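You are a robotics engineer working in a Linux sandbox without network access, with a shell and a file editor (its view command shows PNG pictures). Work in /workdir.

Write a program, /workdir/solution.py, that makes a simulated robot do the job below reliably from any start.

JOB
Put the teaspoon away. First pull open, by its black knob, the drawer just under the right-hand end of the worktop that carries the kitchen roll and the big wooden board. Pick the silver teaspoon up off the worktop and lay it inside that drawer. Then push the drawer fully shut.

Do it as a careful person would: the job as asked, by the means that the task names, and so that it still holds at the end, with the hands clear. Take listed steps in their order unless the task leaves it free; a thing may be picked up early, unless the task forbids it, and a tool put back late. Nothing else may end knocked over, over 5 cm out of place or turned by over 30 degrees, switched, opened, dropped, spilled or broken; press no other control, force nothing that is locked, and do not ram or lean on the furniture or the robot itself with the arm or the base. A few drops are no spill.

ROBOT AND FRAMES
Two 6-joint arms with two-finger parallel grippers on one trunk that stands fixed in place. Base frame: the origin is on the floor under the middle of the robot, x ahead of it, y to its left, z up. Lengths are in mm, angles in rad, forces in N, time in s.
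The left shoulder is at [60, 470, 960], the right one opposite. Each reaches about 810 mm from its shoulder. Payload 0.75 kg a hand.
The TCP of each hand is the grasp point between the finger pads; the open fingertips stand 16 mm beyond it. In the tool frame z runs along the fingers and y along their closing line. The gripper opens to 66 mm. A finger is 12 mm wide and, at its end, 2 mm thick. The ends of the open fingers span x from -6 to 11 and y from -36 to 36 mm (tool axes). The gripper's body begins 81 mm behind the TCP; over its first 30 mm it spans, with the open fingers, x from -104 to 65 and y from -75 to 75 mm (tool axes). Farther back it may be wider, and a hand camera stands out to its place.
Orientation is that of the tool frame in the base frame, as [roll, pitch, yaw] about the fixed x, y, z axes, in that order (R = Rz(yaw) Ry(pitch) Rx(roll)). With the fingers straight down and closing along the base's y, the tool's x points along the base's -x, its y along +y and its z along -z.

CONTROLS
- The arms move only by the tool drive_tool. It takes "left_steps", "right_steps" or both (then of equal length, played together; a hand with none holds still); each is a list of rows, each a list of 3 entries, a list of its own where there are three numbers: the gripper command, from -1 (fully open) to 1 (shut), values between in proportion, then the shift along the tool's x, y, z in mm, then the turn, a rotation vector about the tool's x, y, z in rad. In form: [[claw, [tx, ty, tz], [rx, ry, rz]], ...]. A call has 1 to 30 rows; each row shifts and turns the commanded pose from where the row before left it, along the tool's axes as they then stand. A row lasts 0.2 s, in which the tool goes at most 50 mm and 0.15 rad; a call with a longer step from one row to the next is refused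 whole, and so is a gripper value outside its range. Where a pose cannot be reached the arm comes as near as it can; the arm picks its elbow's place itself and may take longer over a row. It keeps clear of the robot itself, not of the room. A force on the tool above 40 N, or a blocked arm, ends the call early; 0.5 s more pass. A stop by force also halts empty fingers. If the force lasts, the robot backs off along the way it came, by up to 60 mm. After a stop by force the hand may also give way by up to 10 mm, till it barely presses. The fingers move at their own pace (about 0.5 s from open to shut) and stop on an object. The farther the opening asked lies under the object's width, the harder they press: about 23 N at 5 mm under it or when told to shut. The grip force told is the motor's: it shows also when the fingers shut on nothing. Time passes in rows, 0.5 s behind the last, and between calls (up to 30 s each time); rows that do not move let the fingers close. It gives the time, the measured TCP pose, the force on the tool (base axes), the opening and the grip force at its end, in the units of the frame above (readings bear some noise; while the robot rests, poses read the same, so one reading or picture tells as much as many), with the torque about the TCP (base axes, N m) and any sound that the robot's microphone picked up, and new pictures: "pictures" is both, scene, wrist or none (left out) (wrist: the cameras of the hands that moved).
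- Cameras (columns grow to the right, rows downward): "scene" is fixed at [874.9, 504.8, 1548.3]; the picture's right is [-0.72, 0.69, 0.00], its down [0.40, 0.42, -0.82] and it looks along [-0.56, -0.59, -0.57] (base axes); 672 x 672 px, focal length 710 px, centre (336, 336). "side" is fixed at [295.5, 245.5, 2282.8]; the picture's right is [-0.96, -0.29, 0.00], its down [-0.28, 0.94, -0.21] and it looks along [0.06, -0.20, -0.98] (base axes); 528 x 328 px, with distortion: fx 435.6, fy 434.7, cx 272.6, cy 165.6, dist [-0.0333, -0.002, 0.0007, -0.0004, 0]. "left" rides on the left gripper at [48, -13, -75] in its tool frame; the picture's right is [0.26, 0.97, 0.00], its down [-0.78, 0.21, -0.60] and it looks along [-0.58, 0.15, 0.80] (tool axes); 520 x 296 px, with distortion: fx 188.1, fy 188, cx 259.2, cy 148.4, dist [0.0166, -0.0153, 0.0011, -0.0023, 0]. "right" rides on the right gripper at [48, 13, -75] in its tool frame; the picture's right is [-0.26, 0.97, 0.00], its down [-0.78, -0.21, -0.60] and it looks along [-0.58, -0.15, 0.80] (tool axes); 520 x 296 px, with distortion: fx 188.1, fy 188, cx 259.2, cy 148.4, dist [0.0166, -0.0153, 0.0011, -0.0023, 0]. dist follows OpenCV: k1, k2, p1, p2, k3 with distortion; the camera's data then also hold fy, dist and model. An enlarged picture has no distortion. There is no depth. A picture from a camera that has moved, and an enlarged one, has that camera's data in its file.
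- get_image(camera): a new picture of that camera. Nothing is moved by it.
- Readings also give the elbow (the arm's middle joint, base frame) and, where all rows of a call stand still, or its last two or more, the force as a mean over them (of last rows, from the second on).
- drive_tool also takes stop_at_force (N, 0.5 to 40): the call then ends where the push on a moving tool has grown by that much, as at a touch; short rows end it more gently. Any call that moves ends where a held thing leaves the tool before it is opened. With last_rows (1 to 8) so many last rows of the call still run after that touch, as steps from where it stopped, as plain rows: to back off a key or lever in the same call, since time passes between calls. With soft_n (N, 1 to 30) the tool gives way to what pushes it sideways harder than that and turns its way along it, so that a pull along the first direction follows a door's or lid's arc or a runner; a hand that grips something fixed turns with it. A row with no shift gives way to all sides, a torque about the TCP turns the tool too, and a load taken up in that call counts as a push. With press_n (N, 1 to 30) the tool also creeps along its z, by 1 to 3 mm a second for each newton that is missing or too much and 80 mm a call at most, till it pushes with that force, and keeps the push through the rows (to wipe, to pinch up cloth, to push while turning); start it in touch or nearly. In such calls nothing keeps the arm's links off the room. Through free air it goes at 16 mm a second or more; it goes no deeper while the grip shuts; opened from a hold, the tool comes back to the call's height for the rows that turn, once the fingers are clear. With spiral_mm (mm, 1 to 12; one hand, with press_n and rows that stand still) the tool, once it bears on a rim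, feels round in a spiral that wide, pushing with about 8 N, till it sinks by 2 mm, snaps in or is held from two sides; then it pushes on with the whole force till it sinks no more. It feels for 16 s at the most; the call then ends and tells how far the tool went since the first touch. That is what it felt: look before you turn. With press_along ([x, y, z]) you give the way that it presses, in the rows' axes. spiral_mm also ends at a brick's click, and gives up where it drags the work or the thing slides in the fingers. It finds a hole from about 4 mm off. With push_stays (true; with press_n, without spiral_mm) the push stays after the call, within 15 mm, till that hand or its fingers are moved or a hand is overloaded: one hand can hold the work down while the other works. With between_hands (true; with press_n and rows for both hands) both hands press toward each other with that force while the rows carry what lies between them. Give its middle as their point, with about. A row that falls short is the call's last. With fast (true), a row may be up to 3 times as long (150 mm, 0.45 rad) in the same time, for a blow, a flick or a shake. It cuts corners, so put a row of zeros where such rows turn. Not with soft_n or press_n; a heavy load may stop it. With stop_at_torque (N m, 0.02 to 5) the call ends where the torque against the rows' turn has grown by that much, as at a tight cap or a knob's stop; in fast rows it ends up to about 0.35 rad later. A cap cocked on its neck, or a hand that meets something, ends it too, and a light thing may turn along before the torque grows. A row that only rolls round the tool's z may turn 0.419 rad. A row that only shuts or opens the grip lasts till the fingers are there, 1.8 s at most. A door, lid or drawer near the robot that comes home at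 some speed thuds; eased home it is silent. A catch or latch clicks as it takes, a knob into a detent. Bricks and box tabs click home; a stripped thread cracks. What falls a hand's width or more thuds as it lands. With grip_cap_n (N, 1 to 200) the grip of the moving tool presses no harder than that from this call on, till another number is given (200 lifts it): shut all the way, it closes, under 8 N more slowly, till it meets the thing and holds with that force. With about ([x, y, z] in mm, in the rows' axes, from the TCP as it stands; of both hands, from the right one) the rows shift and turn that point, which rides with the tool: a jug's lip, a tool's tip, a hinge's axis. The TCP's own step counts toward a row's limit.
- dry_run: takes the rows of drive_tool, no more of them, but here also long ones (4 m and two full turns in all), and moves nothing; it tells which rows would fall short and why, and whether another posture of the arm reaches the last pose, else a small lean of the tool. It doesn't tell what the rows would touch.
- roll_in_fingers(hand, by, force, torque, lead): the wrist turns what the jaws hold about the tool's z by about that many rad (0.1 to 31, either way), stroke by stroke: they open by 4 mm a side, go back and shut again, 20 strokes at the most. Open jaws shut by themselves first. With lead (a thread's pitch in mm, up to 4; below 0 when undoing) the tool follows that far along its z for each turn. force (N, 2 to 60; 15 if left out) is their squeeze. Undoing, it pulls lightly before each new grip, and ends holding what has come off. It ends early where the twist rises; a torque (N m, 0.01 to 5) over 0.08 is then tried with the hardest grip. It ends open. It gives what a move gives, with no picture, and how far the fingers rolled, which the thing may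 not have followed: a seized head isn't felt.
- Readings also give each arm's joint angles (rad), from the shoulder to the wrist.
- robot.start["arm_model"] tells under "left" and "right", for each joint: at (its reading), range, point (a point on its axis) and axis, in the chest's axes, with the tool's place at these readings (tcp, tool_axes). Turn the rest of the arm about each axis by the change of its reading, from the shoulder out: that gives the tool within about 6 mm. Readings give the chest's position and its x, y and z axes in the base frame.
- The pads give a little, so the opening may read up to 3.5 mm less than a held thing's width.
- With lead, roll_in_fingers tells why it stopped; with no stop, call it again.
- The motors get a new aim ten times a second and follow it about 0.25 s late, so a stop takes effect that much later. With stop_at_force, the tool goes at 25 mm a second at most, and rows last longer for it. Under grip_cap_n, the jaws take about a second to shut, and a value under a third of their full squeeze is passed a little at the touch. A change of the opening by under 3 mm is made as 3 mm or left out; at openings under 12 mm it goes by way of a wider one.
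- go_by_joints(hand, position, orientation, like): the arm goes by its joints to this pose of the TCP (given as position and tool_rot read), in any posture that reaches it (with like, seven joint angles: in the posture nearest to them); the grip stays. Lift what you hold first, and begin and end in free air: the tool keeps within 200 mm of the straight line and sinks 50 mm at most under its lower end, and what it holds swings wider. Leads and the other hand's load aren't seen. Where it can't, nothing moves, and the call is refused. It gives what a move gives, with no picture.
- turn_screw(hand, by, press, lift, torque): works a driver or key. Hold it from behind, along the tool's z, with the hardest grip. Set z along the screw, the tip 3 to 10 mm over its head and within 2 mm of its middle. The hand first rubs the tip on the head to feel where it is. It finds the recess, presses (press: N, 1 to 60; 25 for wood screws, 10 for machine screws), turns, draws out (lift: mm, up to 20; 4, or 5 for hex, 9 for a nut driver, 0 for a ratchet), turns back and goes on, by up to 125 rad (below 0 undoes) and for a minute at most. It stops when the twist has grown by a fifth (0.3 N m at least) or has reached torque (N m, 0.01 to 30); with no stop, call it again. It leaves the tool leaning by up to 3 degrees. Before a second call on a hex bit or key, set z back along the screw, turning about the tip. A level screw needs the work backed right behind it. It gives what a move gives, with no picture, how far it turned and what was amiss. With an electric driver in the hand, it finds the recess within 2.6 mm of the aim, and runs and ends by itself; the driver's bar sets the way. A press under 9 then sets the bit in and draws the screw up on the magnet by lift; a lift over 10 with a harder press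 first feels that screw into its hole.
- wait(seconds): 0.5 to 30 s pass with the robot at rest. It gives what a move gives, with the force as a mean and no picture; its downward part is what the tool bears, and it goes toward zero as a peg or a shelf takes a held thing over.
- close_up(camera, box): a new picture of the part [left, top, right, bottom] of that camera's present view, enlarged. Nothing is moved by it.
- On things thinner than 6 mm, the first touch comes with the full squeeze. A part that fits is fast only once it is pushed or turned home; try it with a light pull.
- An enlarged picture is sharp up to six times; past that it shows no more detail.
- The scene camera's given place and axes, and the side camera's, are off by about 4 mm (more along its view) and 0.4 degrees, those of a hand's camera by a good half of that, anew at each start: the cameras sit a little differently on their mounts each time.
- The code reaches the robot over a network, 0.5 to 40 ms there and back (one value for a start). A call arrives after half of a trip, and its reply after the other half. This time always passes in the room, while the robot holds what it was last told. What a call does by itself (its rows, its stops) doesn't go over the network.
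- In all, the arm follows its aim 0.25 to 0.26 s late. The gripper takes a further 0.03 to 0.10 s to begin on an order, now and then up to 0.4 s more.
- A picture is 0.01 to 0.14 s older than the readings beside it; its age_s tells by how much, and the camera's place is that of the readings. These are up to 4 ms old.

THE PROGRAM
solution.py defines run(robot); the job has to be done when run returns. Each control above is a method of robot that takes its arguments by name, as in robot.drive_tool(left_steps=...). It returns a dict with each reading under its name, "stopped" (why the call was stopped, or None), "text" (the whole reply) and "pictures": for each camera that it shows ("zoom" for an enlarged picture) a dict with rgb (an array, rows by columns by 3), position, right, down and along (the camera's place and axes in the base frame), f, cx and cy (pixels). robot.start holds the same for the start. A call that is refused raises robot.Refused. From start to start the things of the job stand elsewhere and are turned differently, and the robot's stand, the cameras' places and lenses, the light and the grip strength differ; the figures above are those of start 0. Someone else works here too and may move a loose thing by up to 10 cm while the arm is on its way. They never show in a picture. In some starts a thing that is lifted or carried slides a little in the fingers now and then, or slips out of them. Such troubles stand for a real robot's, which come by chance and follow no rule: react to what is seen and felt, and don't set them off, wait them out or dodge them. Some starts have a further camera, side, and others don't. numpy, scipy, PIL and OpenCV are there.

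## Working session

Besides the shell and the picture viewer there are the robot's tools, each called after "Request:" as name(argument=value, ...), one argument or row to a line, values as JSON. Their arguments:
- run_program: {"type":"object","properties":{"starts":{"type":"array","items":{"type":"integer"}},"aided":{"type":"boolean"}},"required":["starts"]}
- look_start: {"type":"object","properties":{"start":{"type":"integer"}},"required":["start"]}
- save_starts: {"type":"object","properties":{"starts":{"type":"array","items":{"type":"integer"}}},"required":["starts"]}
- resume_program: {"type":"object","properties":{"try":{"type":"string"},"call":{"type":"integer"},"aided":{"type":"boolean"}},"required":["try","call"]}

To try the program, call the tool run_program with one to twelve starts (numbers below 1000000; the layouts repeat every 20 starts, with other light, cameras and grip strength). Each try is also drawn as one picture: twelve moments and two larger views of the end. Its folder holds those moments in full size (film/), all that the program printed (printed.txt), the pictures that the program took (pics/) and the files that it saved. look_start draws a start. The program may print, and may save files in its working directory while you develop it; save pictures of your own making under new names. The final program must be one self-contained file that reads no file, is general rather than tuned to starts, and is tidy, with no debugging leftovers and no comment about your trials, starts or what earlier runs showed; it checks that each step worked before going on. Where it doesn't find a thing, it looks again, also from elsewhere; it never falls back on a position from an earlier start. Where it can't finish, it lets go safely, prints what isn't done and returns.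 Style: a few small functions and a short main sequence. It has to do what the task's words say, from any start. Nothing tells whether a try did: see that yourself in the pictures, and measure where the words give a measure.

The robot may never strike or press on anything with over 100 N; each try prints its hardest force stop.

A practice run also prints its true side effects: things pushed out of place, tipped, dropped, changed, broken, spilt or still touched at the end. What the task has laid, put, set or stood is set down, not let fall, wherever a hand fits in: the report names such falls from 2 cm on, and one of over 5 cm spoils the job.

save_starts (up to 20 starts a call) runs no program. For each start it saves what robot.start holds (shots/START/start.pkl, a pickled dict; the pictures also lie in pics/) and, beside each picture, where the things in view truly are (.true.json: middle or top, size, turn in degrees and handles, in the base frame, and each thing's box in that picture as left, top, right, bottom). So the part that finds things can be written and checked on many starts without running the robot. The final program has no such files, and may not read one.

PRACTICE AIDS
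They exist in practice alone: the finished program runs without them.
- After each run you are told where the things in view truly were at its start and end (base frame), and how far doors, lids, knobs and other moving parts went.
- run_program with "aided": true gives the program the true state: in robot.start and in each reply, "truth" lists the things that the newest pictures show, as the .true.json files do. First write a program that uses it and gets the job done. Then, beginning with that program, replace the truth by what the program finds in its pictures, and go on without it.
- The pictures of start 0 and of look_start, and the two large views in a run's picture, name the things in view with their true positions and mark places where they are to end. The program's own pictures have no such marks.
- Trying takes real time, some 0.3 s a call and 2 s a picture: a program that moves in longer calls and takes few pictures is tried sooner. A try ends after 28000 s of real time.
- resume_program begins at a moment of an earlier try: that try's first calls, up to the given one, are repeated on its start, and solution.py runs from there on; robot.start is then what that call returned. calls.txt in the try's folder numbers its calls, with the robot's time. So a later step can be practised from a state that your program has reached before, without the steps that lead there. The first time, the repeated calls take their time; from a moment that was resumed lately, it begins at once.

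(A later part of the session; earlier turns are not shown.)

```bash
cd /workdir/dev && ls -la && wc -l see.py plan.py act.py dbg.py && cat see.py
```

```text
total 42760
drwxr-xr-x 3 agent agent     4096 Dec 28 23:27 .
drwxr-xr-x 7 agent agent     4096 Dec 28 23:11 ..
-rw-r--r-- 1 agent agent   404594 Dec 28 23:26 a.png
-rw-r--r-- 1 agent agent  2767244 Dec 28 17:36 a0.png
-rw-r--r-- 1 agent agent  3102974 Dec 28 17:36 a6.png
-rw-r--r-- 1 agent agent    18181 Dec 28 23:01 act.py
-rw-r--r-- 1 agent agent    14636 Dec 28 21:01 act_v1.py
-rw-r--r-- 1 agent agent  2375928 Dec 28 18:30 b.png
-rw-r--r-- 1 agent agent     1322 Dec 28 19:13 beakers.pkl
-rw-r--r-- 1 agent agent      360 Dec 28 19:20 build.py
-rw-r--r-- 1 agent agent     2861 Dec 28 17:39 common.py
-rw-r--r-- 1 agent agent     1185 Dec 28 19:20 dbg.py
-rw-r--r-- 1 agent agent     1604 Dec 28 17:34 e1.py
-rw-r--r-- 1 agent agent     2020 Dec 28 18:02 e10.py
-rw-r--r-- 1 agent agent     2270 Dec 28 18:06 e11.py
-rw-r--r-- 1 agent agent     2215 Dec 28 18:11 e12.py
-rw-r--r-- 1 agent agent     2269 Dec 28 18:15 e13.py
-rw-r--r-- 1 agent agent     2312 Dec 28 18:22 e14.py
-rw-r--r-- 1 agent agent     1037 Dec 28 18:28 e15.py
-rw-r--r-- 1 agent agent     1210 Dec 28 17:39 e2.py
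-rw-r--r-- 1 agent agent     1617 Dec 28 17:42 e3.py
-rw-r--r-- 1 agent agent     1913 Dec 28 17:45 e4.py
-rw-r--r-- 1 agent agent     1763 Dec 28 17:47 e5.py
-rw-r--r-- 1 agent agent     2024 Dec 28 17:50 e6.py
-rw-r--r-- 1 agent agent     2123 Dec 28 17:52 e7.py
-rw-r--r-- 1 agent agent     1255 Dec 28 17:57 e8.py
-rw-r--r-- 1 agent agent     2141 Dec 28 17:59 e9.py
-rw-r--r-- 1 agent agent      901 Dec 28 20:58 kd.py
-rw-r--r-- 1 agent agent 34710262 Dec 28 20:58 kdata.pkl
-rw-r--r-- 1 agent agent     1701 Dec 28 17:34 kin.py
-rw-r--r-- 1 agent agent     2884 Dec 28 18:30 lib.py
-rw-r--r-- 1 agent agent    12100 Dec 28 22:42 plan.py
-rw-r--r-- 1 agent agent     1170 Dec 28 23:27 plan5.txt
-rw-r--r-- 1 agent agent    11398 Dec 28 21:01 plan_v1.py
-rwxr-xr-x 1 agent agent      246 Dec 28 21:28 s.sh
-rw-r--r-- 1 agent agent      701 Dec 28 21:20 sd.py
-rw-r--r-- 1 agent agent    13123 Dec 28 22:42 see.py
-rw-r--r-- 1 agent agent     9906 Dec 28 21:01 see_v1.py
-rw-r--r-- 1 agent agent    45114 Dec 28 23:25 sk.pkl
-rw-r--r-- 1 agent agent     1480 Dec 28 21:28 sm.py
-rw-r--r-- 1 agent agent     1486 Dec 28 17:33 t1.py
-rw-r--r-- 1 agent agent      820 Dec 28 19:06 t10.py
-rw-r--r-- 1 agent agent      321 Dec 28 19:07 t11.py
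-rw-r--r-- 1 agent agent      595 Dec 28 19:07 t12.py
-rw-r--r-- 1 agent agent      260 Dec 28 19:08 t13.py
-rw-r--r-- 1 agent agent     1082 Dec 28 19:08 t14.py
-rw-r--r-- 1 agent agent      977 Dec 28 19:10 t15.py
-rw-r--r-- 1 agent agent      895 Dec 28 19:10 t16.py
-rw-r--r-- 1 agent agent      244 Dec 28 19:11 t17.py
-rw-r--r-- 1 agent agent      315 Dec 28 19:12 t18.py
-rw-r--r-- 1 agent agent     1041 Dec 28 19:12 t19.py
-rw-r--r-- 1 agent agent     1683 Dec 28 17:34 t2.py
-rw-r--r-- 1 agent agent      511 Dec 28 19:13 t20.py
-rw-r--r-- 1 agent agent     1105 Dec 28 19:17 t21.py
-rw-r--r-- 1 agent agent      669 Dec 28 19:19 t22.py
-rw-r--r-- 1 agent agent      733 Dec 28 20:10 t23.py
-rw-r--r-- 1 agent agent      542 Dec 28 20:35 t24.py
-rw-r--r-- 1 agent agent      589 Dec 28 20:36 t25.py
-rw-r--r-- 1 agent agent      510 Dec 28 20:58 t26.py
-rw-r--r-- 1 agent agent     1700 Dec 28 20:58 t27.py
-rw-r--r-- 1 agent agent     2973 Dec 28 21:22 t28.py
-rw-r--r-- 1 agent agent     1080 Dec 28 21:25 t29.py
-rw-r--r-- 1 agent agent      713 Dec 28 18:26 t3.py
-rw-r--r-- 1 agent agent     1051 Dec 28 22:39 t30.py
-rw-r--r-- 1 agent agent     1966 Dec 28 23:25 t31.py
-rw-r--r-- 1 agent agent      388 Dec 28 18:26 t4.py
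-rw-r--r-- 1 agent agent      410 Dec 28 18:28 t5.py
-rw-r--r-- 1 agent agent      389 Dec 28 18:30 t6.py
-rw-r--r-- 1 agent agent      613 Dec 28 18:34 t7.py
-rw-r--r-- 1 agent agent      685 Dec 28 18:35 t8.py
-rw-r--r-- 1 agent agent      995 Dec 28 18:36 t9.py
-rwxr-xr-x 1 agent agent      343 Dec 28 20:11 tr.sh
-rw-r--r-- 1 agent agent      479 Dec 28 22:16 v.py
drwxr-xr-x 2 agent agent     4096 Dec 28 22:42 v2
-rw-r--r-- 1 agent agent      277 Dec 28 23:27 variants.txt
-rw-r--r-- 1 agent agent     2367 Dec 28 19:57 x1.py
-rw-r--r-- 1 agent agent     1107 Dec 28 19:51 x2.py
-rw-r--r-- 1 agent agent      844 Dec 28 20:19 x3.py
-rw-r--r-- 1 agent agent     1172 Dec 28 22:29 x4.py
  279 see.py
  237 plan.py
  420 act.py
   17 dbg.py
  953 total
"""Put the teaspoon away: open the drawer by its knob, lay the spoon inside and push the drawer shut.

Lengths are in mm and angles in rad. A pose is a pair (p, R): the TCP's place and the tool's axes as columns.
"""
import itertools

import cv2
import numpy as np
from scipy.spatial.transform import Rotation

UP = np.array([0, 0, 1.0])
NO_MATCH = (0, None, None)

# The furniture. Where it stands is found in the pictures.
TOP, SLAB, KNOB_Z, FLOOR = 910.0, 870.0, 785.0, 736.0  # heights: worktop, its underside, knob, drawer's floor
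END, EDGE = 289.0, 8.0  # from the shut knob to the worktop's right-hand end, and out to its front edge
FRONT = -10.5  # from the knob's middle out to where the fingertips meet the drawer's front
FREE = 20.0  # opening beyond which the drawer no longer draws itself shut
KNOB = np.array([(-24, 7.5), (-21, 4.5), (-8, 4.5), (-3, 14), (2, 15), (8, 11), (10, 3)])  # (along its axis, radius)
PLATE = np.array([(12, 14), (28, 7), (42, 5), (54, 10), (64, 3), (71, 7), (79.5, 0)])  # (sideways, half height)

# The robot.
SIDE = {"left": -1, "right": 1}
UPPER, FORE, HAND, CRANK = 305.9, 300.0, 200.0, 0.1974  # link lengths and the upper arm's crank angle
LOW = np.array([-3.05, -1.81, 0.2, -3.05, 0.15, -3.05])
HIGH = np.array([3.05, 1.22, 3.1, 3.05, 2.19, 3.05])
STAND = ((-240, -600, 0), (170, 600, 833))
FINGERTIP, SPOON_IN_HAND = np.array([5, 0, 16.0]), np.array([0, 0, 6.0])
CLEAR = 1130.0  # height at which a hand travels over everything within its reach
NOTE = {}  #D


# ---------------------------------------------------------------- geometry

def unit(v):
    return v / np.linalg.norm(v, axis=-1, keepdims=True)


def dot(a, b):
    return (a * b).sum(-1)


def heading(angle):
    return np.stack([np.cos(angle), np.sin(angle), 0 * angle], -1)


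def frame(y, z):
    return np.stack([np.cross(y, z), y, z], -1)


def turned(rotvec):
    return Rotation.from_rotvec(rotvec).as_matrix()


def turn_between(R, end_R):
    """The rotation vector, in R's own axes, that leads from R to end_R."""
    return Rotation.from_matrix(R.T @ end_R).as_rotvec()


def between(start, end, count):
    """Evenly spaced poses on the straight way from start to end, the end included."""
    (p, R), (end_p, end_R) = start, end
    turn = turn_between(R, end_R)
    return [(p + part * (end_p - p), R @ turned(part * turn)) for part in np.arange(1, count + 1) / count]


def lattice(origin, a, b, along_a, along_b):
    return origin + along_a[None, :, None] * a + along_b[:, None, None] * b


def best_of(matches):
    return max(matches, key=lambda match: match[0])


# ---------------------------------------------------------------- finding things in pictures

def project(pic, points):
    """Pixel coordinates of base-frame points (NaN behind the camera)."""
    d = np.asarray(points, float) - pic["position"]
    depth = d @ pic["along"]
    depth = np.where(depth > 1, depth, np.nan)
    x, y = d @ pic["right"] / depth, d @ pic["down"] / depth
    if pic.get("dist") is not None:
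        k1, k2, p1, p2, k3 = pic["dist"]
        r2 = np.minimum(x * x + y * y, 3)
        gain = 1 + r2 * (k1 + r2 * (k2 + r2 * k3))
        x, y = x * gain + 2 * p1 * x * y + p2 * (r2 + 2 * x * x), y * gain + 2 * p2 * x * y + p1 * (r2 + 2 * y * y)
    return np.stack([pic["cx"] + pic["f"] * x, pic["cy"] + pic.get("fy", pic["f"]) * y], -1)


def sample(pic, points, image=None):
    """Values of a picture at a 2-D array of base-frame points, and which of them are in view."""
    image = np.float32(pic["rgb"] if image is None else image)
    px = np.nan_to_num(project(pic, points), nan=-9).clip(-9, 9999).astype(np.float32) - 0.5
    seen = (px > 0).all(-1) & (px < np.array(image.shape[1::-1]) - 1).all(-1)
    return cv2.remap(image, px[..., 0], px[..., 1], cv2.INTER_LINEAR, borderMode=cv2.BORDER_REPLICATE), seen


def at_height(pic, points, z):
    """Where the camera's rays through these points meet the level z."""
    ray = points - pic["position"]
    return pic["position"] + ray * (z - pic["position"][2]) / ray[..., 2:]


def blur(image, sigma):
    return cv2.GaussianBlur(image.astype(np.float32), (0, 0), sigma)


def disc(size):
    return cv2.getStructuringElement(cv2.MORPH_ELLIPSE, (size, size))


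def warmth(rgb):
    return (rgb[..., 0] - rgb[..., 2]) / (rgb[..., 0] + rgb[..., 2] + 20)


def speckle(rgb):
    """How strongly a picture varies in every direction at once: high on the stone, low on plain things and edges."""
    gy, gx = np.gradient(blur(np.log(rgb.mean(-1) + 15), 1))
    xx, yy, xy = blur(gx * gx, 2), blur(gy * gy, 2), blur(gx * gy, 2)
    weak, strong = (np.sqrt(np.abs(xx + yy + sign * np.hypot(xx - yy, 2 * xy))) for sign in (-1, 1))
    return weak - 0.15 * strong


def crispness(rgb):
    """The finest detail of an enlarged picture; the stone has none, polished metal has much."""
    light = np.log(np.float32(rgb) + 25)
    fine = blur(np.linalg.norm(blur(light, 0.9) - blur(light, 1.7), axis=-1), 1.5)
    return (np.log(fine / np.median(fine) + 1e-3) / np.log(5)).clip(0, 1)


def changes(before, now):
    """Where a picture differs from an earlier one by more than a small shift explains, with a margin around."""
    old, new = blur(before["rgb"], 1), blur(now["rgb"], 1)
    excess = np.abs(new - new.clip(cv2.erode(old, disc(9)), cv2.dilate(old, disc(9)))).max(-1)
    return cv2.dilate(np.uint8(blur(excess, 1.5) > 25), disc(31))


def front_edge(points, facing):
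    """The longest straight run of rim points that faces the robot: (its point nearest the origin, normal), or None."""
    on_edge = np.zeros(len(points), bool)
    for angle in np.radians(np.arange(90, 270, 0.5)):
        offset = np.where(np.cos(facing - angle) > 0.9, points @ heading(angle), np.nan)
        votes, bins = np.histogram(offset, np.arange(-900, -150, 2.0))
        near = np.abs(offset - bins[np.convolve(votes, np.ones(3), "same").argmax()] - 1) < 4
        on_edge = max(on_edge, near, key=np.sum)
    if on_edge.sum() < 35:
        return None
    dx, dy, x, y = cv2.fitLine(points[on_edge, :2].astype(np.float32), cv2.DIST_HUBER, 1, 0.01, 0.001).ravel()
    n = np.array([dy, -dx, 0.0]) * np.sign(dx * y - dy * x)
    return n * (np.array([x, y, 0]) @ n), n


def right_end(pic, top, front, n):
    """The front corner of the worktop's right-hand end, from the points of its top."""
    u = np.cross(UP, n)
    depth = ((front - top) @ n) // 9
    rough = np.percentile([(top[depth == row] @ u).max() for row in range(2, 30) if (depth == row).any()], 70)
    across = rough + np.arange(-55, 55, 1.0)
    level = TOP - 3 if pic["position"] @ u < rough else SLAB
    rgb, seen = sample(pic, lattice(front + UP * level, u, n, across, np.arange(-330, -10, 2.0)))
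    change = np.linalg.norm(np.gradient(cv2.GaussianBlur(np.log(rgb + 15), (0, 0), 0.8, sigmaY=4), axis=1), axis=-1)
    return front + u * across[(np.sqrt(change.clip(0, 0.15)) * seen).sum(0).argmax()]


def find_worktop(pic):
    """From the speckled stone over the wooden cabinet: (place to expect the shut knob, outward direction), or None."""
    grid = lattice(UP * TOP, heading(0), heading(np.pi / 2), np.arange(200, 1200, 3.0), np.arange(-1000, 800, 3.0))
    rgb, seen = sample(pic, grid)
    stone = blur(((speckle(rgb) - 0.003) / 0.005).clip(0, 1) * (warmth(rgb) < 0.22) * seen, 2) > 0.5
    stone = cv2.morphologyEx(np.uint8(stone), cv2.MORPH_OPEN, disc(15))
    count, labels, stats, _ = cv2.connectedComponentsWithStats(stone)
    if count < 2 or stats[1:, -1].max() < 2500:
        return None
    stone = labels == 1 + stats[1:, -1].argmax()
    wood = np.uint8(blur(warmth(rgb), 0.7) > 0.3)
    rim = (wood > cv2.erode(wood, disc(3))) & (cv2.dilate(np.uint8(stone), disc(13)) > 0) & seen
    edge = front_edge(at_height(pic, grid[rim], SLAB), np.arctan2(*np.gradient(blur(wood, 2)))[rim])
    if not edge:
        return None
    front, n = edge
    return right_end(pic, grid[stone], front, n) - END * np.cross(UP, n) - EDGE * n + KNOB_Z * UP, n


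def knob_shapes(n, with_plate):
    """Convex pieces of the knob, and of its back plate, as points around the knob's middle."""
    u = np.cross(UP, n)
    turn = np.linspace(0, 2 * np.pi, 24)[:, None]
    rings = [out * n + radius * (np.cos(turn) * u + np.sin(turn) * UP) for out, radius in KNOB]
    outline = np.vstack([PLATE[::-1] * (-1, 1), PLATE])
    bars = [np.array([x * u + sign * half * UP + KNOB[0, 0] * n for sign in (-1, 1)]) for x, half in outline]
    rows = [rings, bars] if with_plate else [rings[1:]]
    return [np.vstack(pair) for row in rows for pair in zip(row, row[1:])]


def find_knob(pic, guess, n, reach, depths=(0,), rolls=(0,)):
    """The best match for the black knob within reach of the line of sight to guess: (score, place)."""
    step, half = 0.6, 130
    eye = pic["position"]
    sight, distance = unit(guess - eye), np.linalg.norm(guess - eye)
    a = unit(np.cross(sight, UP))
    b = np.cross(sight, a)
    span = step * np.arange(-half - reach // step, half + reach // step + 1)
    grid = lattice(guess, a, b, span, span)
    rgb, seen = sample(pic, grid)
    if not seen.any():
        return 0, guess
    red = (rgb[..., 0] - rgb[..., 2]).clip(0)
    dark = np.where(seen, 1 / (1 + (red / (0.3 * np.percentile(red[seen], 75) + 1)) ** 2), 0.5).astype(np.float32)
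    pieces, matches = knob_shapes(n, len(depths) > 1), []
    for depth, roll in itertools.product(depths, rolls):
        shape, axes = np.zeros((2 * half + 1,) * 2, np.uint8), turned(roll * sight) @ np.c_[a, b]
        for piece in pieces:
            rays = piece + (distance + depth) * sight
            flat = rays @ axes * distance / (rays @ sight)[:, None] / step + half
            cv2.fillConvexPoly(shape, cv2.convexHull(np.int32(flat * 16)), 1, shift=4)
        kernel = blur(shape, 1) - blur(shape, 6)
        score = cv2.matchTemplate(dark, 2 * kernel / np.abs(kernel).sum(), cv2.TM_CCORR)
        row, col = np.unravel_index(score.argmax(), score.shape)
        matches.append((score.max(), eye + (distance + depth) * unit(grid[row + half, col + half] - eye)))
    return best_of(matches)


def spoon_parts():
    """Points of the handle and of the bowl in the spoon's own frame, each with the bare strip around it."""
    x = np.arange(-68, 20, 2.0)
    z = np.interp(x, [-70, -62, -50, -10, 10, 24], [2.5, 1.5, 2.5, 10, 13, 13])
    half = np.interp(x, [-70, -30, 20], [4.3, 3.5, 1.5])
    turn = np.linspace(-2.6, 2.6, 40)
    handle = [np.c_[x, y, z] for y in (-half, 0 * half, half, -half - 6, half + 6)]
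    end = np.array([[-80, y, 2] for y in np.linspace(-4, 4, 12)])
    bowl = [np.c_[46.5 + a * np.cos(turn), b * np.sin(turn), 10 + 0 * turn]
            for a, b in ((23, 14), (20, 11), (13, 7), (31, 22))]
    return [(np.vstack(handle[:3]), np.vstack(handle[3:] + [end])), (np.vstack(bowl[:3]), bowl[3])]


def mean_under(image, offsets):
    """For every pixel, the mean of the image at these offsets from it."""
    kernel = np.zeros((141, 141), np.float32)
    cols, rows = (offsets + 70).round().astype(int).clip(0, 140).T
    np.add.at(kernel, (rows, cols), 1 / len(offsets))
    return cv2.filter2D(image.astype(np.float32), -1, kernel, borderType=cv2.BORDER_CONSTANT)


def find_spoon(pic, middle, reach, yaws=np.radians(range(0, 360, 4)), allowed=lambda points: True):
    """The best match for the spoon lying level with middle and within reach of it: (score, middle, yaw)."""
    step = 1.5
    span = np.arange(-reach - 100, reach + 100, step)
    grid = lattice(middle, heading(0), heading(np.pi / 2), span, span)
    rgb, seen = sample(pic, grid)
    inside = (np.linalg.norm(grid - middle, axis=-1) < reach) & seen & allowed(grid)
    if not inside.any():
        return NO_MATCH
    crisp = sample(pic, grid, crispness(pic["rgb"]))[0] * seen
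    tint = blur(np.log(rgb + 15), 1.5)
    tint -= np.median(tint[inside], 0)
    unlike_ground = np.abs(tint.mean(-1)) / 0.6 + np.abs(tint[..., 0] - tint[..., 2]) / 0.35 - 0.6
    busy = np.maximum(crisp, unlike_ground.clip(0, 1) * seen)
    matches = []
    for yaw in yaws:
        axes, score = np.array([heading(yaw), heading(yaw + np.pi / 2), UP]), inside
        for part in spoon_parts():
            metal, ground = (at_height(pic, middle + points @ axes, middle[2]) - middle for points in part)
            contrast = mean_under(crisp, metal[:, :2] / step) - mean_under(busy, ground[:, :2] / step)
            score = score * np.sqrt(contrast.clip(0))
        at = np.unravel_index(score.argmax(), score.shape)
        matches.append((score[at], grid[at], yaw))
    return best_of(matches)


def find_beaker(pic, room):
    """Where the orange beaker stands on the worktop (room coordinates), or None."""
    grid = lattice(room.place(0, 0, TOP), room.u, room.n, np.arange(-100, END, 3.0), np.arange(-400, 0, 3.0))
    rgb, seen = sample(pic, grid)
    inside = grid[cv2.erode(np.uint8((warmth(rgb) > 0.3) & seen), disc(13), borderValue=0) > 0]
    if not len(inside):
        return None
    distance = np.linalg.norm(inside - pic["position"], axis=-1)
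    return room.local(inside[distance < distance.min() + 10].mean(0))[:2]
```

```bash
cd /workdir/dev && cat plan.py
```

```text
import numpy as np
from see import *


# ---------------------------------------------------------------- planning poses

def shoulder(hand):
    return np.array([60, -470 * SIDE[hand], 960.0])


def outward(hand, p):
    """The level direction from the shoulder toward p."""
    return unit((p - shoulder(hand)) * (1, 1, 0))


def joints(hand, p, R):
    """Joint angles for tool poses, with the wrist's place from the shoulder and the forearm's direction."""
    y, z = R[..., 1], R[..., 2]
    wrist = p - HAND * z - shoulder(hand)
    span = np.linalg.norm(wrist, axis=-1)
    waist = np.arctan2(wrist[..., 1], wrist[..., 0])
    spread = np.arccos(np.clip((UPPER**2 + span**2 - FORE**2) / (2 * UPPER * span), -1, 1))
    upper = np.arccos(wrist[..., 2] / span) - spread
    elbow = np.arccos(np.clip((span**2 - UPPER**2 - FORE**2) / (2 * UPPER * FORE), -1, 1))
    forearm = np.sin(upper + elbow)[..., None] * heading(waist) + np.cos(upper + elbow)[..., None] * UP
    side = np.cross(UP, heading(waist))
    below = np.cross(side, forearm)
    twist = np.arctan2(dot(z, side), dot(z, below))
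    hinge = np.cos(twist)[..., None] * side - np.sin(twist)[..., None] * below
    bend = np.arccos(np.clip(dot(z, forearm), -1, 1))
    roll = np.arctan2(dot(y, np.cross(z, hinge)), dot(y, hinge))
    sign = SIDE[hand]
    return np.stack([sign * waist, upper - CRANK, elbow + CRANK, sign * twist, bend, sign * roll], -1), wrist, forearm


def box_points(low, high, counts):
    return np.stack(np.meshgrid(*map(np.linspace, low, high, counts)), -1).reshape(-1, 3)


GRIPPER = np.vstack([box_points((-22, -45, -50), (27, 45, -50), (2, 3, 1)),  # fingers
                     box_points((-25, -75, -100), (28, 75, -72), (2, 5, 2)),  # rail
                     box_points((-104, -23, -160), (-55, 23, -100), (2, 2, 2)),  # motor
                     box_points((64, -22, -88), (64, 22, -66), (1, 2, 2)),  # camera
                     box_points((-24, -24, -220), (24, 24, -130), (2, 2, 3))])  # wrist


def distance_to(boxes, points):
    """Least distance from a set of points to any of the boxes (negative inside one)."""
    least = np.inf
    for low, high in boxes:
        excess = np.maximum(low - points, points - high)
        least = np.minimum(least, (np.linalg.norm(excess.clip(0), axis=-1) + excess.max(-1).clip(None, 0)).min(-1))
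    return least


class Room:
    """The cabinet's frame: u to the right along its front, n out of it, the shut knob at u = n = 0."""

    def __init__(self, knob, n):
        self.n, self.u = n, np.cross(UP, n)
        self.origin, self.axes = knob * (1, 1, 0), np.c_[self.u, n, UP]
        self.opening, self.beaker = 0.0, None

    def place(self, u, n, z):
        return self.origin + self.axes @ (u, n, z)

    def local(self, points):
        return (points - self.origin) @ self.axes

    def on_stone(self, points):
        u, n, _ = np.moveaxis(self.local(points), -1, 0)
        return (u > -125) & (u < END - 20) & (n > -340) & (n < EDGE)

    def in_gap(self, points):
        """Whether points lie in or over the open part of the drawer."""
        u, n, _ = np.moveaxis(self.local(points), -1, 0)
        return (abs(u) < 230) & (n > EDGE) & (n < self.opening - 32)

    def gap_middle(self):
        return self.place(0, (EDGE + self.opening - 32) / 2, FLOOR)

    def boxes(self, opening):
        boxes = [((-1500, -600, SLAB), (END, EDGE, TOP)),  # worktop
                 ((-1500, -600, 0), (260, -15, SLAB)),  # cabinet
                 ((-1500, -600, TOP), (-140, -60, 952)),  # board
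                 ((-140, -600, TOP), (260, -370, 1260)),  # things along the wall
                 ((-245, opening - 32, 710), (245, opening - 10, 860)),  # drawer's front, floor and sides
                 ((-245, 0, 710), (245, opening - 10, FLOOR)),
                 ((-245, 0, 710), (-232, opening, 855)),
                 ((232, 0, 710), (245, opening, 855))]
        if self.beaker is not None:
            boxes.append(((*(self.beaker - 32), TOP), (*(self.beaker + 32), 995)))
        return boxes

    def slack(self, hand, p, R, opening):
        """How far poses are from a collision and from the arm's limits, in mm or the like."""
        q, wrist, forearm = joints(hand, p, R)
        least = np.minimum(400 * np.minimum(q - LOW, HIGH - q).min(-1), 1.5 * (604 - np.linalg.norm(wrist, axis=-1)))
        gripper = p[..., None, :] + GRIPPER @ np.swapaxes(R, -1, -2)
        bone = (shoulder(hand) + wrist)[..., None, :] - forearm[..., None, :] * np.linspace(30, FORE, 7)[:, None]
        for points, radius in ((gripper, 0), (bone, 25)):
            gap = np.minimum(distance_to(self.boxes(opening), self.local(points)), distance_to([STAND], points))
            least = np.minimum(least, gap - radius)
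        return least


def choices(*ranges):
    """Every combination of the given values, one column array for each range."""
    return [axis.reshape(-1, 1) for axis in np.meshgrid(*ranges)]


def folded(hand, waist):
    """The pose with the arm drawn in and the fingers down."""
    ahead = heading(waist * SIDE[hand])
    return shoulder(hand) + 200 * ahead + 150 * UP, frame(np.cross(UP, ahead), -UP)


def raised(hand, p, R):
    """The pose with the whole arm tipped up about the shoulder until the tool is clear."""
    reach = p - shoulder(hand)
    angle = np.arcsin((CLEAR - shoulder(hand)[2]) / np.linalg.norm(reach)) - np.arcsin(unit(reach)[2])
    turn = turned(max(angle, 0) * unit(np.cross(reach - HAND * R[:, 2], UP)))
    return shoulder(hand) + turn @ reach, turn @ R


def lookout(hand, aim):
    """A pose above the worktop from which the hand camera overlooks the place aim."""
    ahead = outward(hand, aim)
    return shoulder(hand) + 450 * ahead + 170 * UP, frame(np.cross(UP, ahead), unit(0.25 * ahead - UP))


def around_knob(room, knob, R):
    """Where the tool is when the fingertips touch the drawer's front on either side of the knob."""
    return knob + FRONT * room.n - R @ FINGERTIP


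def on_knob(room, hand, opening, R):
    return around_knob(room, room.place(0, opening, KNOB_Z), R)


def on_panel(room, hand, opening, R):
    return around_knob(room, room.place(130 * SIDE[hand], opening, KNOB_Z), R)


def way_in(hand, p, R):
    """A place in front of a pose at the drawer, and one high above that."""
    before = p + R @ (10, 0, -85)
    return before, before + 360 * UP - 40 * outward(hand, before)


def widest_opening(room):
    """How far the drawer can come out before its front nears the robot's own stand."""
    corner = min(room.place(side, -10, 0)[0] for side in (-245, 245))
    return min(285, (corner - STAND[1][0] - 8) / -room.n[0])


def plan_stroke(room, goal, contact, hands):
    """The hand and tool axes that move the drawer farthest toward goal: (hand, axes, opening reached), or None."""
    yaw, pitch = choices(np.radians(range(-51, 52, 3)), np.radians(range(3, 40, 3)))
    z = np.cos(pitch) * (np.sin(yaw) * room.u - np.cos(yaw) * room.n) - np.sin(pitch) * UP
    R = frame(unit(np.cross(room.n, z)), z)
    plans = [(-np.inf, None)]
    for hand in hands:
        bend = joints(hand, contact(room, hand, room.opening, R), R)[0][:, 4]
        awkward = 50 * np.hypot(yaw + 0.6 * SIDE[hand], pitch - 0.26)[:, 0] + 600 * (0.4 - bend).clip(0)
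        slack = np.inf
        for opening in np.linspace(room.opening, goal, 10):
            p = contact(room, hand, opening, R)
            before, above = way_in(hand, p, R)
            way = np.min([room.slack(hand, before + part * (above - before), R, opening) for part in (0, 0.4, 1)], 0)
            slack = np.minimum(slack, room.slack(hand, p, R, opening))
            if opening == room.opening:
                slack = np.minimum(slack, way)
            elif opening == goal or abs(opening - goal) > 55:
                least = np.minimum(slack, way)
                merit = abs(opening - room.opening) + 12 * least.clip(None, 20) - awkward
                at = merit.argmax()
                if least[at] > -5:
                    if merit[at] > best_of(plans)[0]: NOTE['stroke'] = '%s %.0f->%.0f slack %.0f %s' % (hand, room.opening, opening, least[at], np.degrees([yaw[at, 0], pitch[at, 0]]).round())  #D
                    plans.append((merit[at], (hand, R[at], opening)))
    return best_of(plans)[1]


def on_handle(middle, yaw, along):
    return middle + along * heading(yaw) + UP * np.interp(along, [-50, -10, 10], [2.5, 10, 13])


def plan_grasp(room, middle, yaw):
    """How to take the spoon: (hand, tool axes, place along the spoon, the spoon's direction in the tool), or None."""
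    along, lean, aside, skew, flip = choices([-25.0, -12, 0, 10], np.radians(range(0, 49, 3)),
                                             np.radians(range(-45, 46, 15)), np.radians(range(-20, 21, 10)), [-1, 1])
    plans = [(-np.inf, None)]
    for hand in SIDE:
        x, y, _ = outward(hand, middle)
        z = np.sin(lean) * heading(np.arctan2(y, x) + aside[:, 0]) - np.cos(lean) * UP
        direction = heading(yaw + skew[:, 0])
        R = frame(flip * unit(np.cross(z, direction)), z)
        p = on_handle(middle, yaw, along) - R @ SPOON_IN_HAND
        slack = np.min([room.slack(hand, p - back * z, R, room.opening) for back in (0, 40, 80, 130)], 0)
        awkward = (lean + 1.5 * np.abs(R[:, 2, 1:2]) + 0.7 * np.abs(skew) + np.abs(along + 5) / 100)[:, 0]
        awkward += (np.abs(joints(hand, p, R)[0][:, 5]) - 1.8).clip(0)
        merit = slack.clip(None, 12) + 0.7 * slack.clip(None, 28) - 15 * awkward
        at = merit.argmax()
        if slack[at] > 2:
            if merit[at] > best_of(plans)[0]: NOTE['grasp'] = '%s along %.0f slack %.0f lean,aside,skew,tilt,pitch %s' % (hand, along[at, 0], slack[at], np.degrees([lean[at, 0], aside[at, 0], skew[at, 0], np.arcsin(R[at, 2, 1]), np.arcsin(z[at] @ direction[at])]).round())  #D
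            plans.append((merit[at], (hand, R[at], along[at, 0], direction[at] @ R[at])))
    return best_of(plans)[1]


def plan_rest(room, hand, direction, way_round):
    """A pose in the open drawer with the held spoon level and the gripper in the middle of the gap: (merit, pose)."""
    across, turn, flip = choices(range(-60, 141, 20), way_round + np.radians(range(-15, 16, 5)), [-1, 1])
    level = np.cos(turn) * room.u + np.sin(turn) * room.n
    R = frame(flip * np.cross(UP, level), level) @ frame(np.array([0, 1.0, 0]), direction).T
    p = room.gap_middle() + 10 * UP + across * room.u - R @ SPOON_IN_HAND
    slack = np.min([room.slack(hand, p + rise * UP, R, room.opening) for rise in (0, 50, 100, 150, 220)], 0)
    merit = slack.clip(None, 30) - (np.abs(across - 80) / 20 + 5 * np.abs(np.sin(turn)))[:, 0]
    at = np.where(R[:, 2, 2] < 0, merit, -np.inf).argmax()
    NOTE['rest'] = 'u %.0f turn %.0f slack %.0f' % (across[at, 0], np.degrees(turn[at, 0]), slack[at])  #D
    return merit[at], (p[at], R[at])


def plan_laying(room, hand, start, direction):
    """The lowest clear way from over the worktop to the spoon's rest in the drawer, as a list of poses to pass."""
    plans = []
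    for way_round in (0, np.pi):
        rest_merit, end = plan_rest(room, hand, direction, way_round)
        rest_merit -= 2 * np.linalg.norm(turn_between(start[1], end[1]))
        turning = [start] + between(start, end, 2)
        for lift, inward, stage in itertools.product((55, 80, 120, 170), (0, 40, 80), (0, 1, 2)):
            lifted, over = np.r_[start[0][:2], TOP + lift], np.r_[end[0][:2], TOP + lift]
            way = [(lifted - inward * outward(hand, lifted), start[1]), (over, turning[stage][1]), (over, end[1])]
            p, R = map(np.array, zip(*[pose for a, b in zip([start] + way, way) for pose in between(a, b, 10)]))
            slack = room.slack(hand, p, R, room.opening).min()
            plans.append((rest_merit + min(slack, 22) - lift / 20 - inward / 40 + stage / 2, way + [end]))
            if best_of(plans) is plans[-1]: NOTE['lay'] = NOTE['rest'] + ' | h %.0f in %.0f turned %d slack %.0f rot %.1f' % (lift, inward, stage, slack, Rotation.from_matrix(start[1].T @ end[1]).magnitude())  #D
    return best_of(plans)[1]
```

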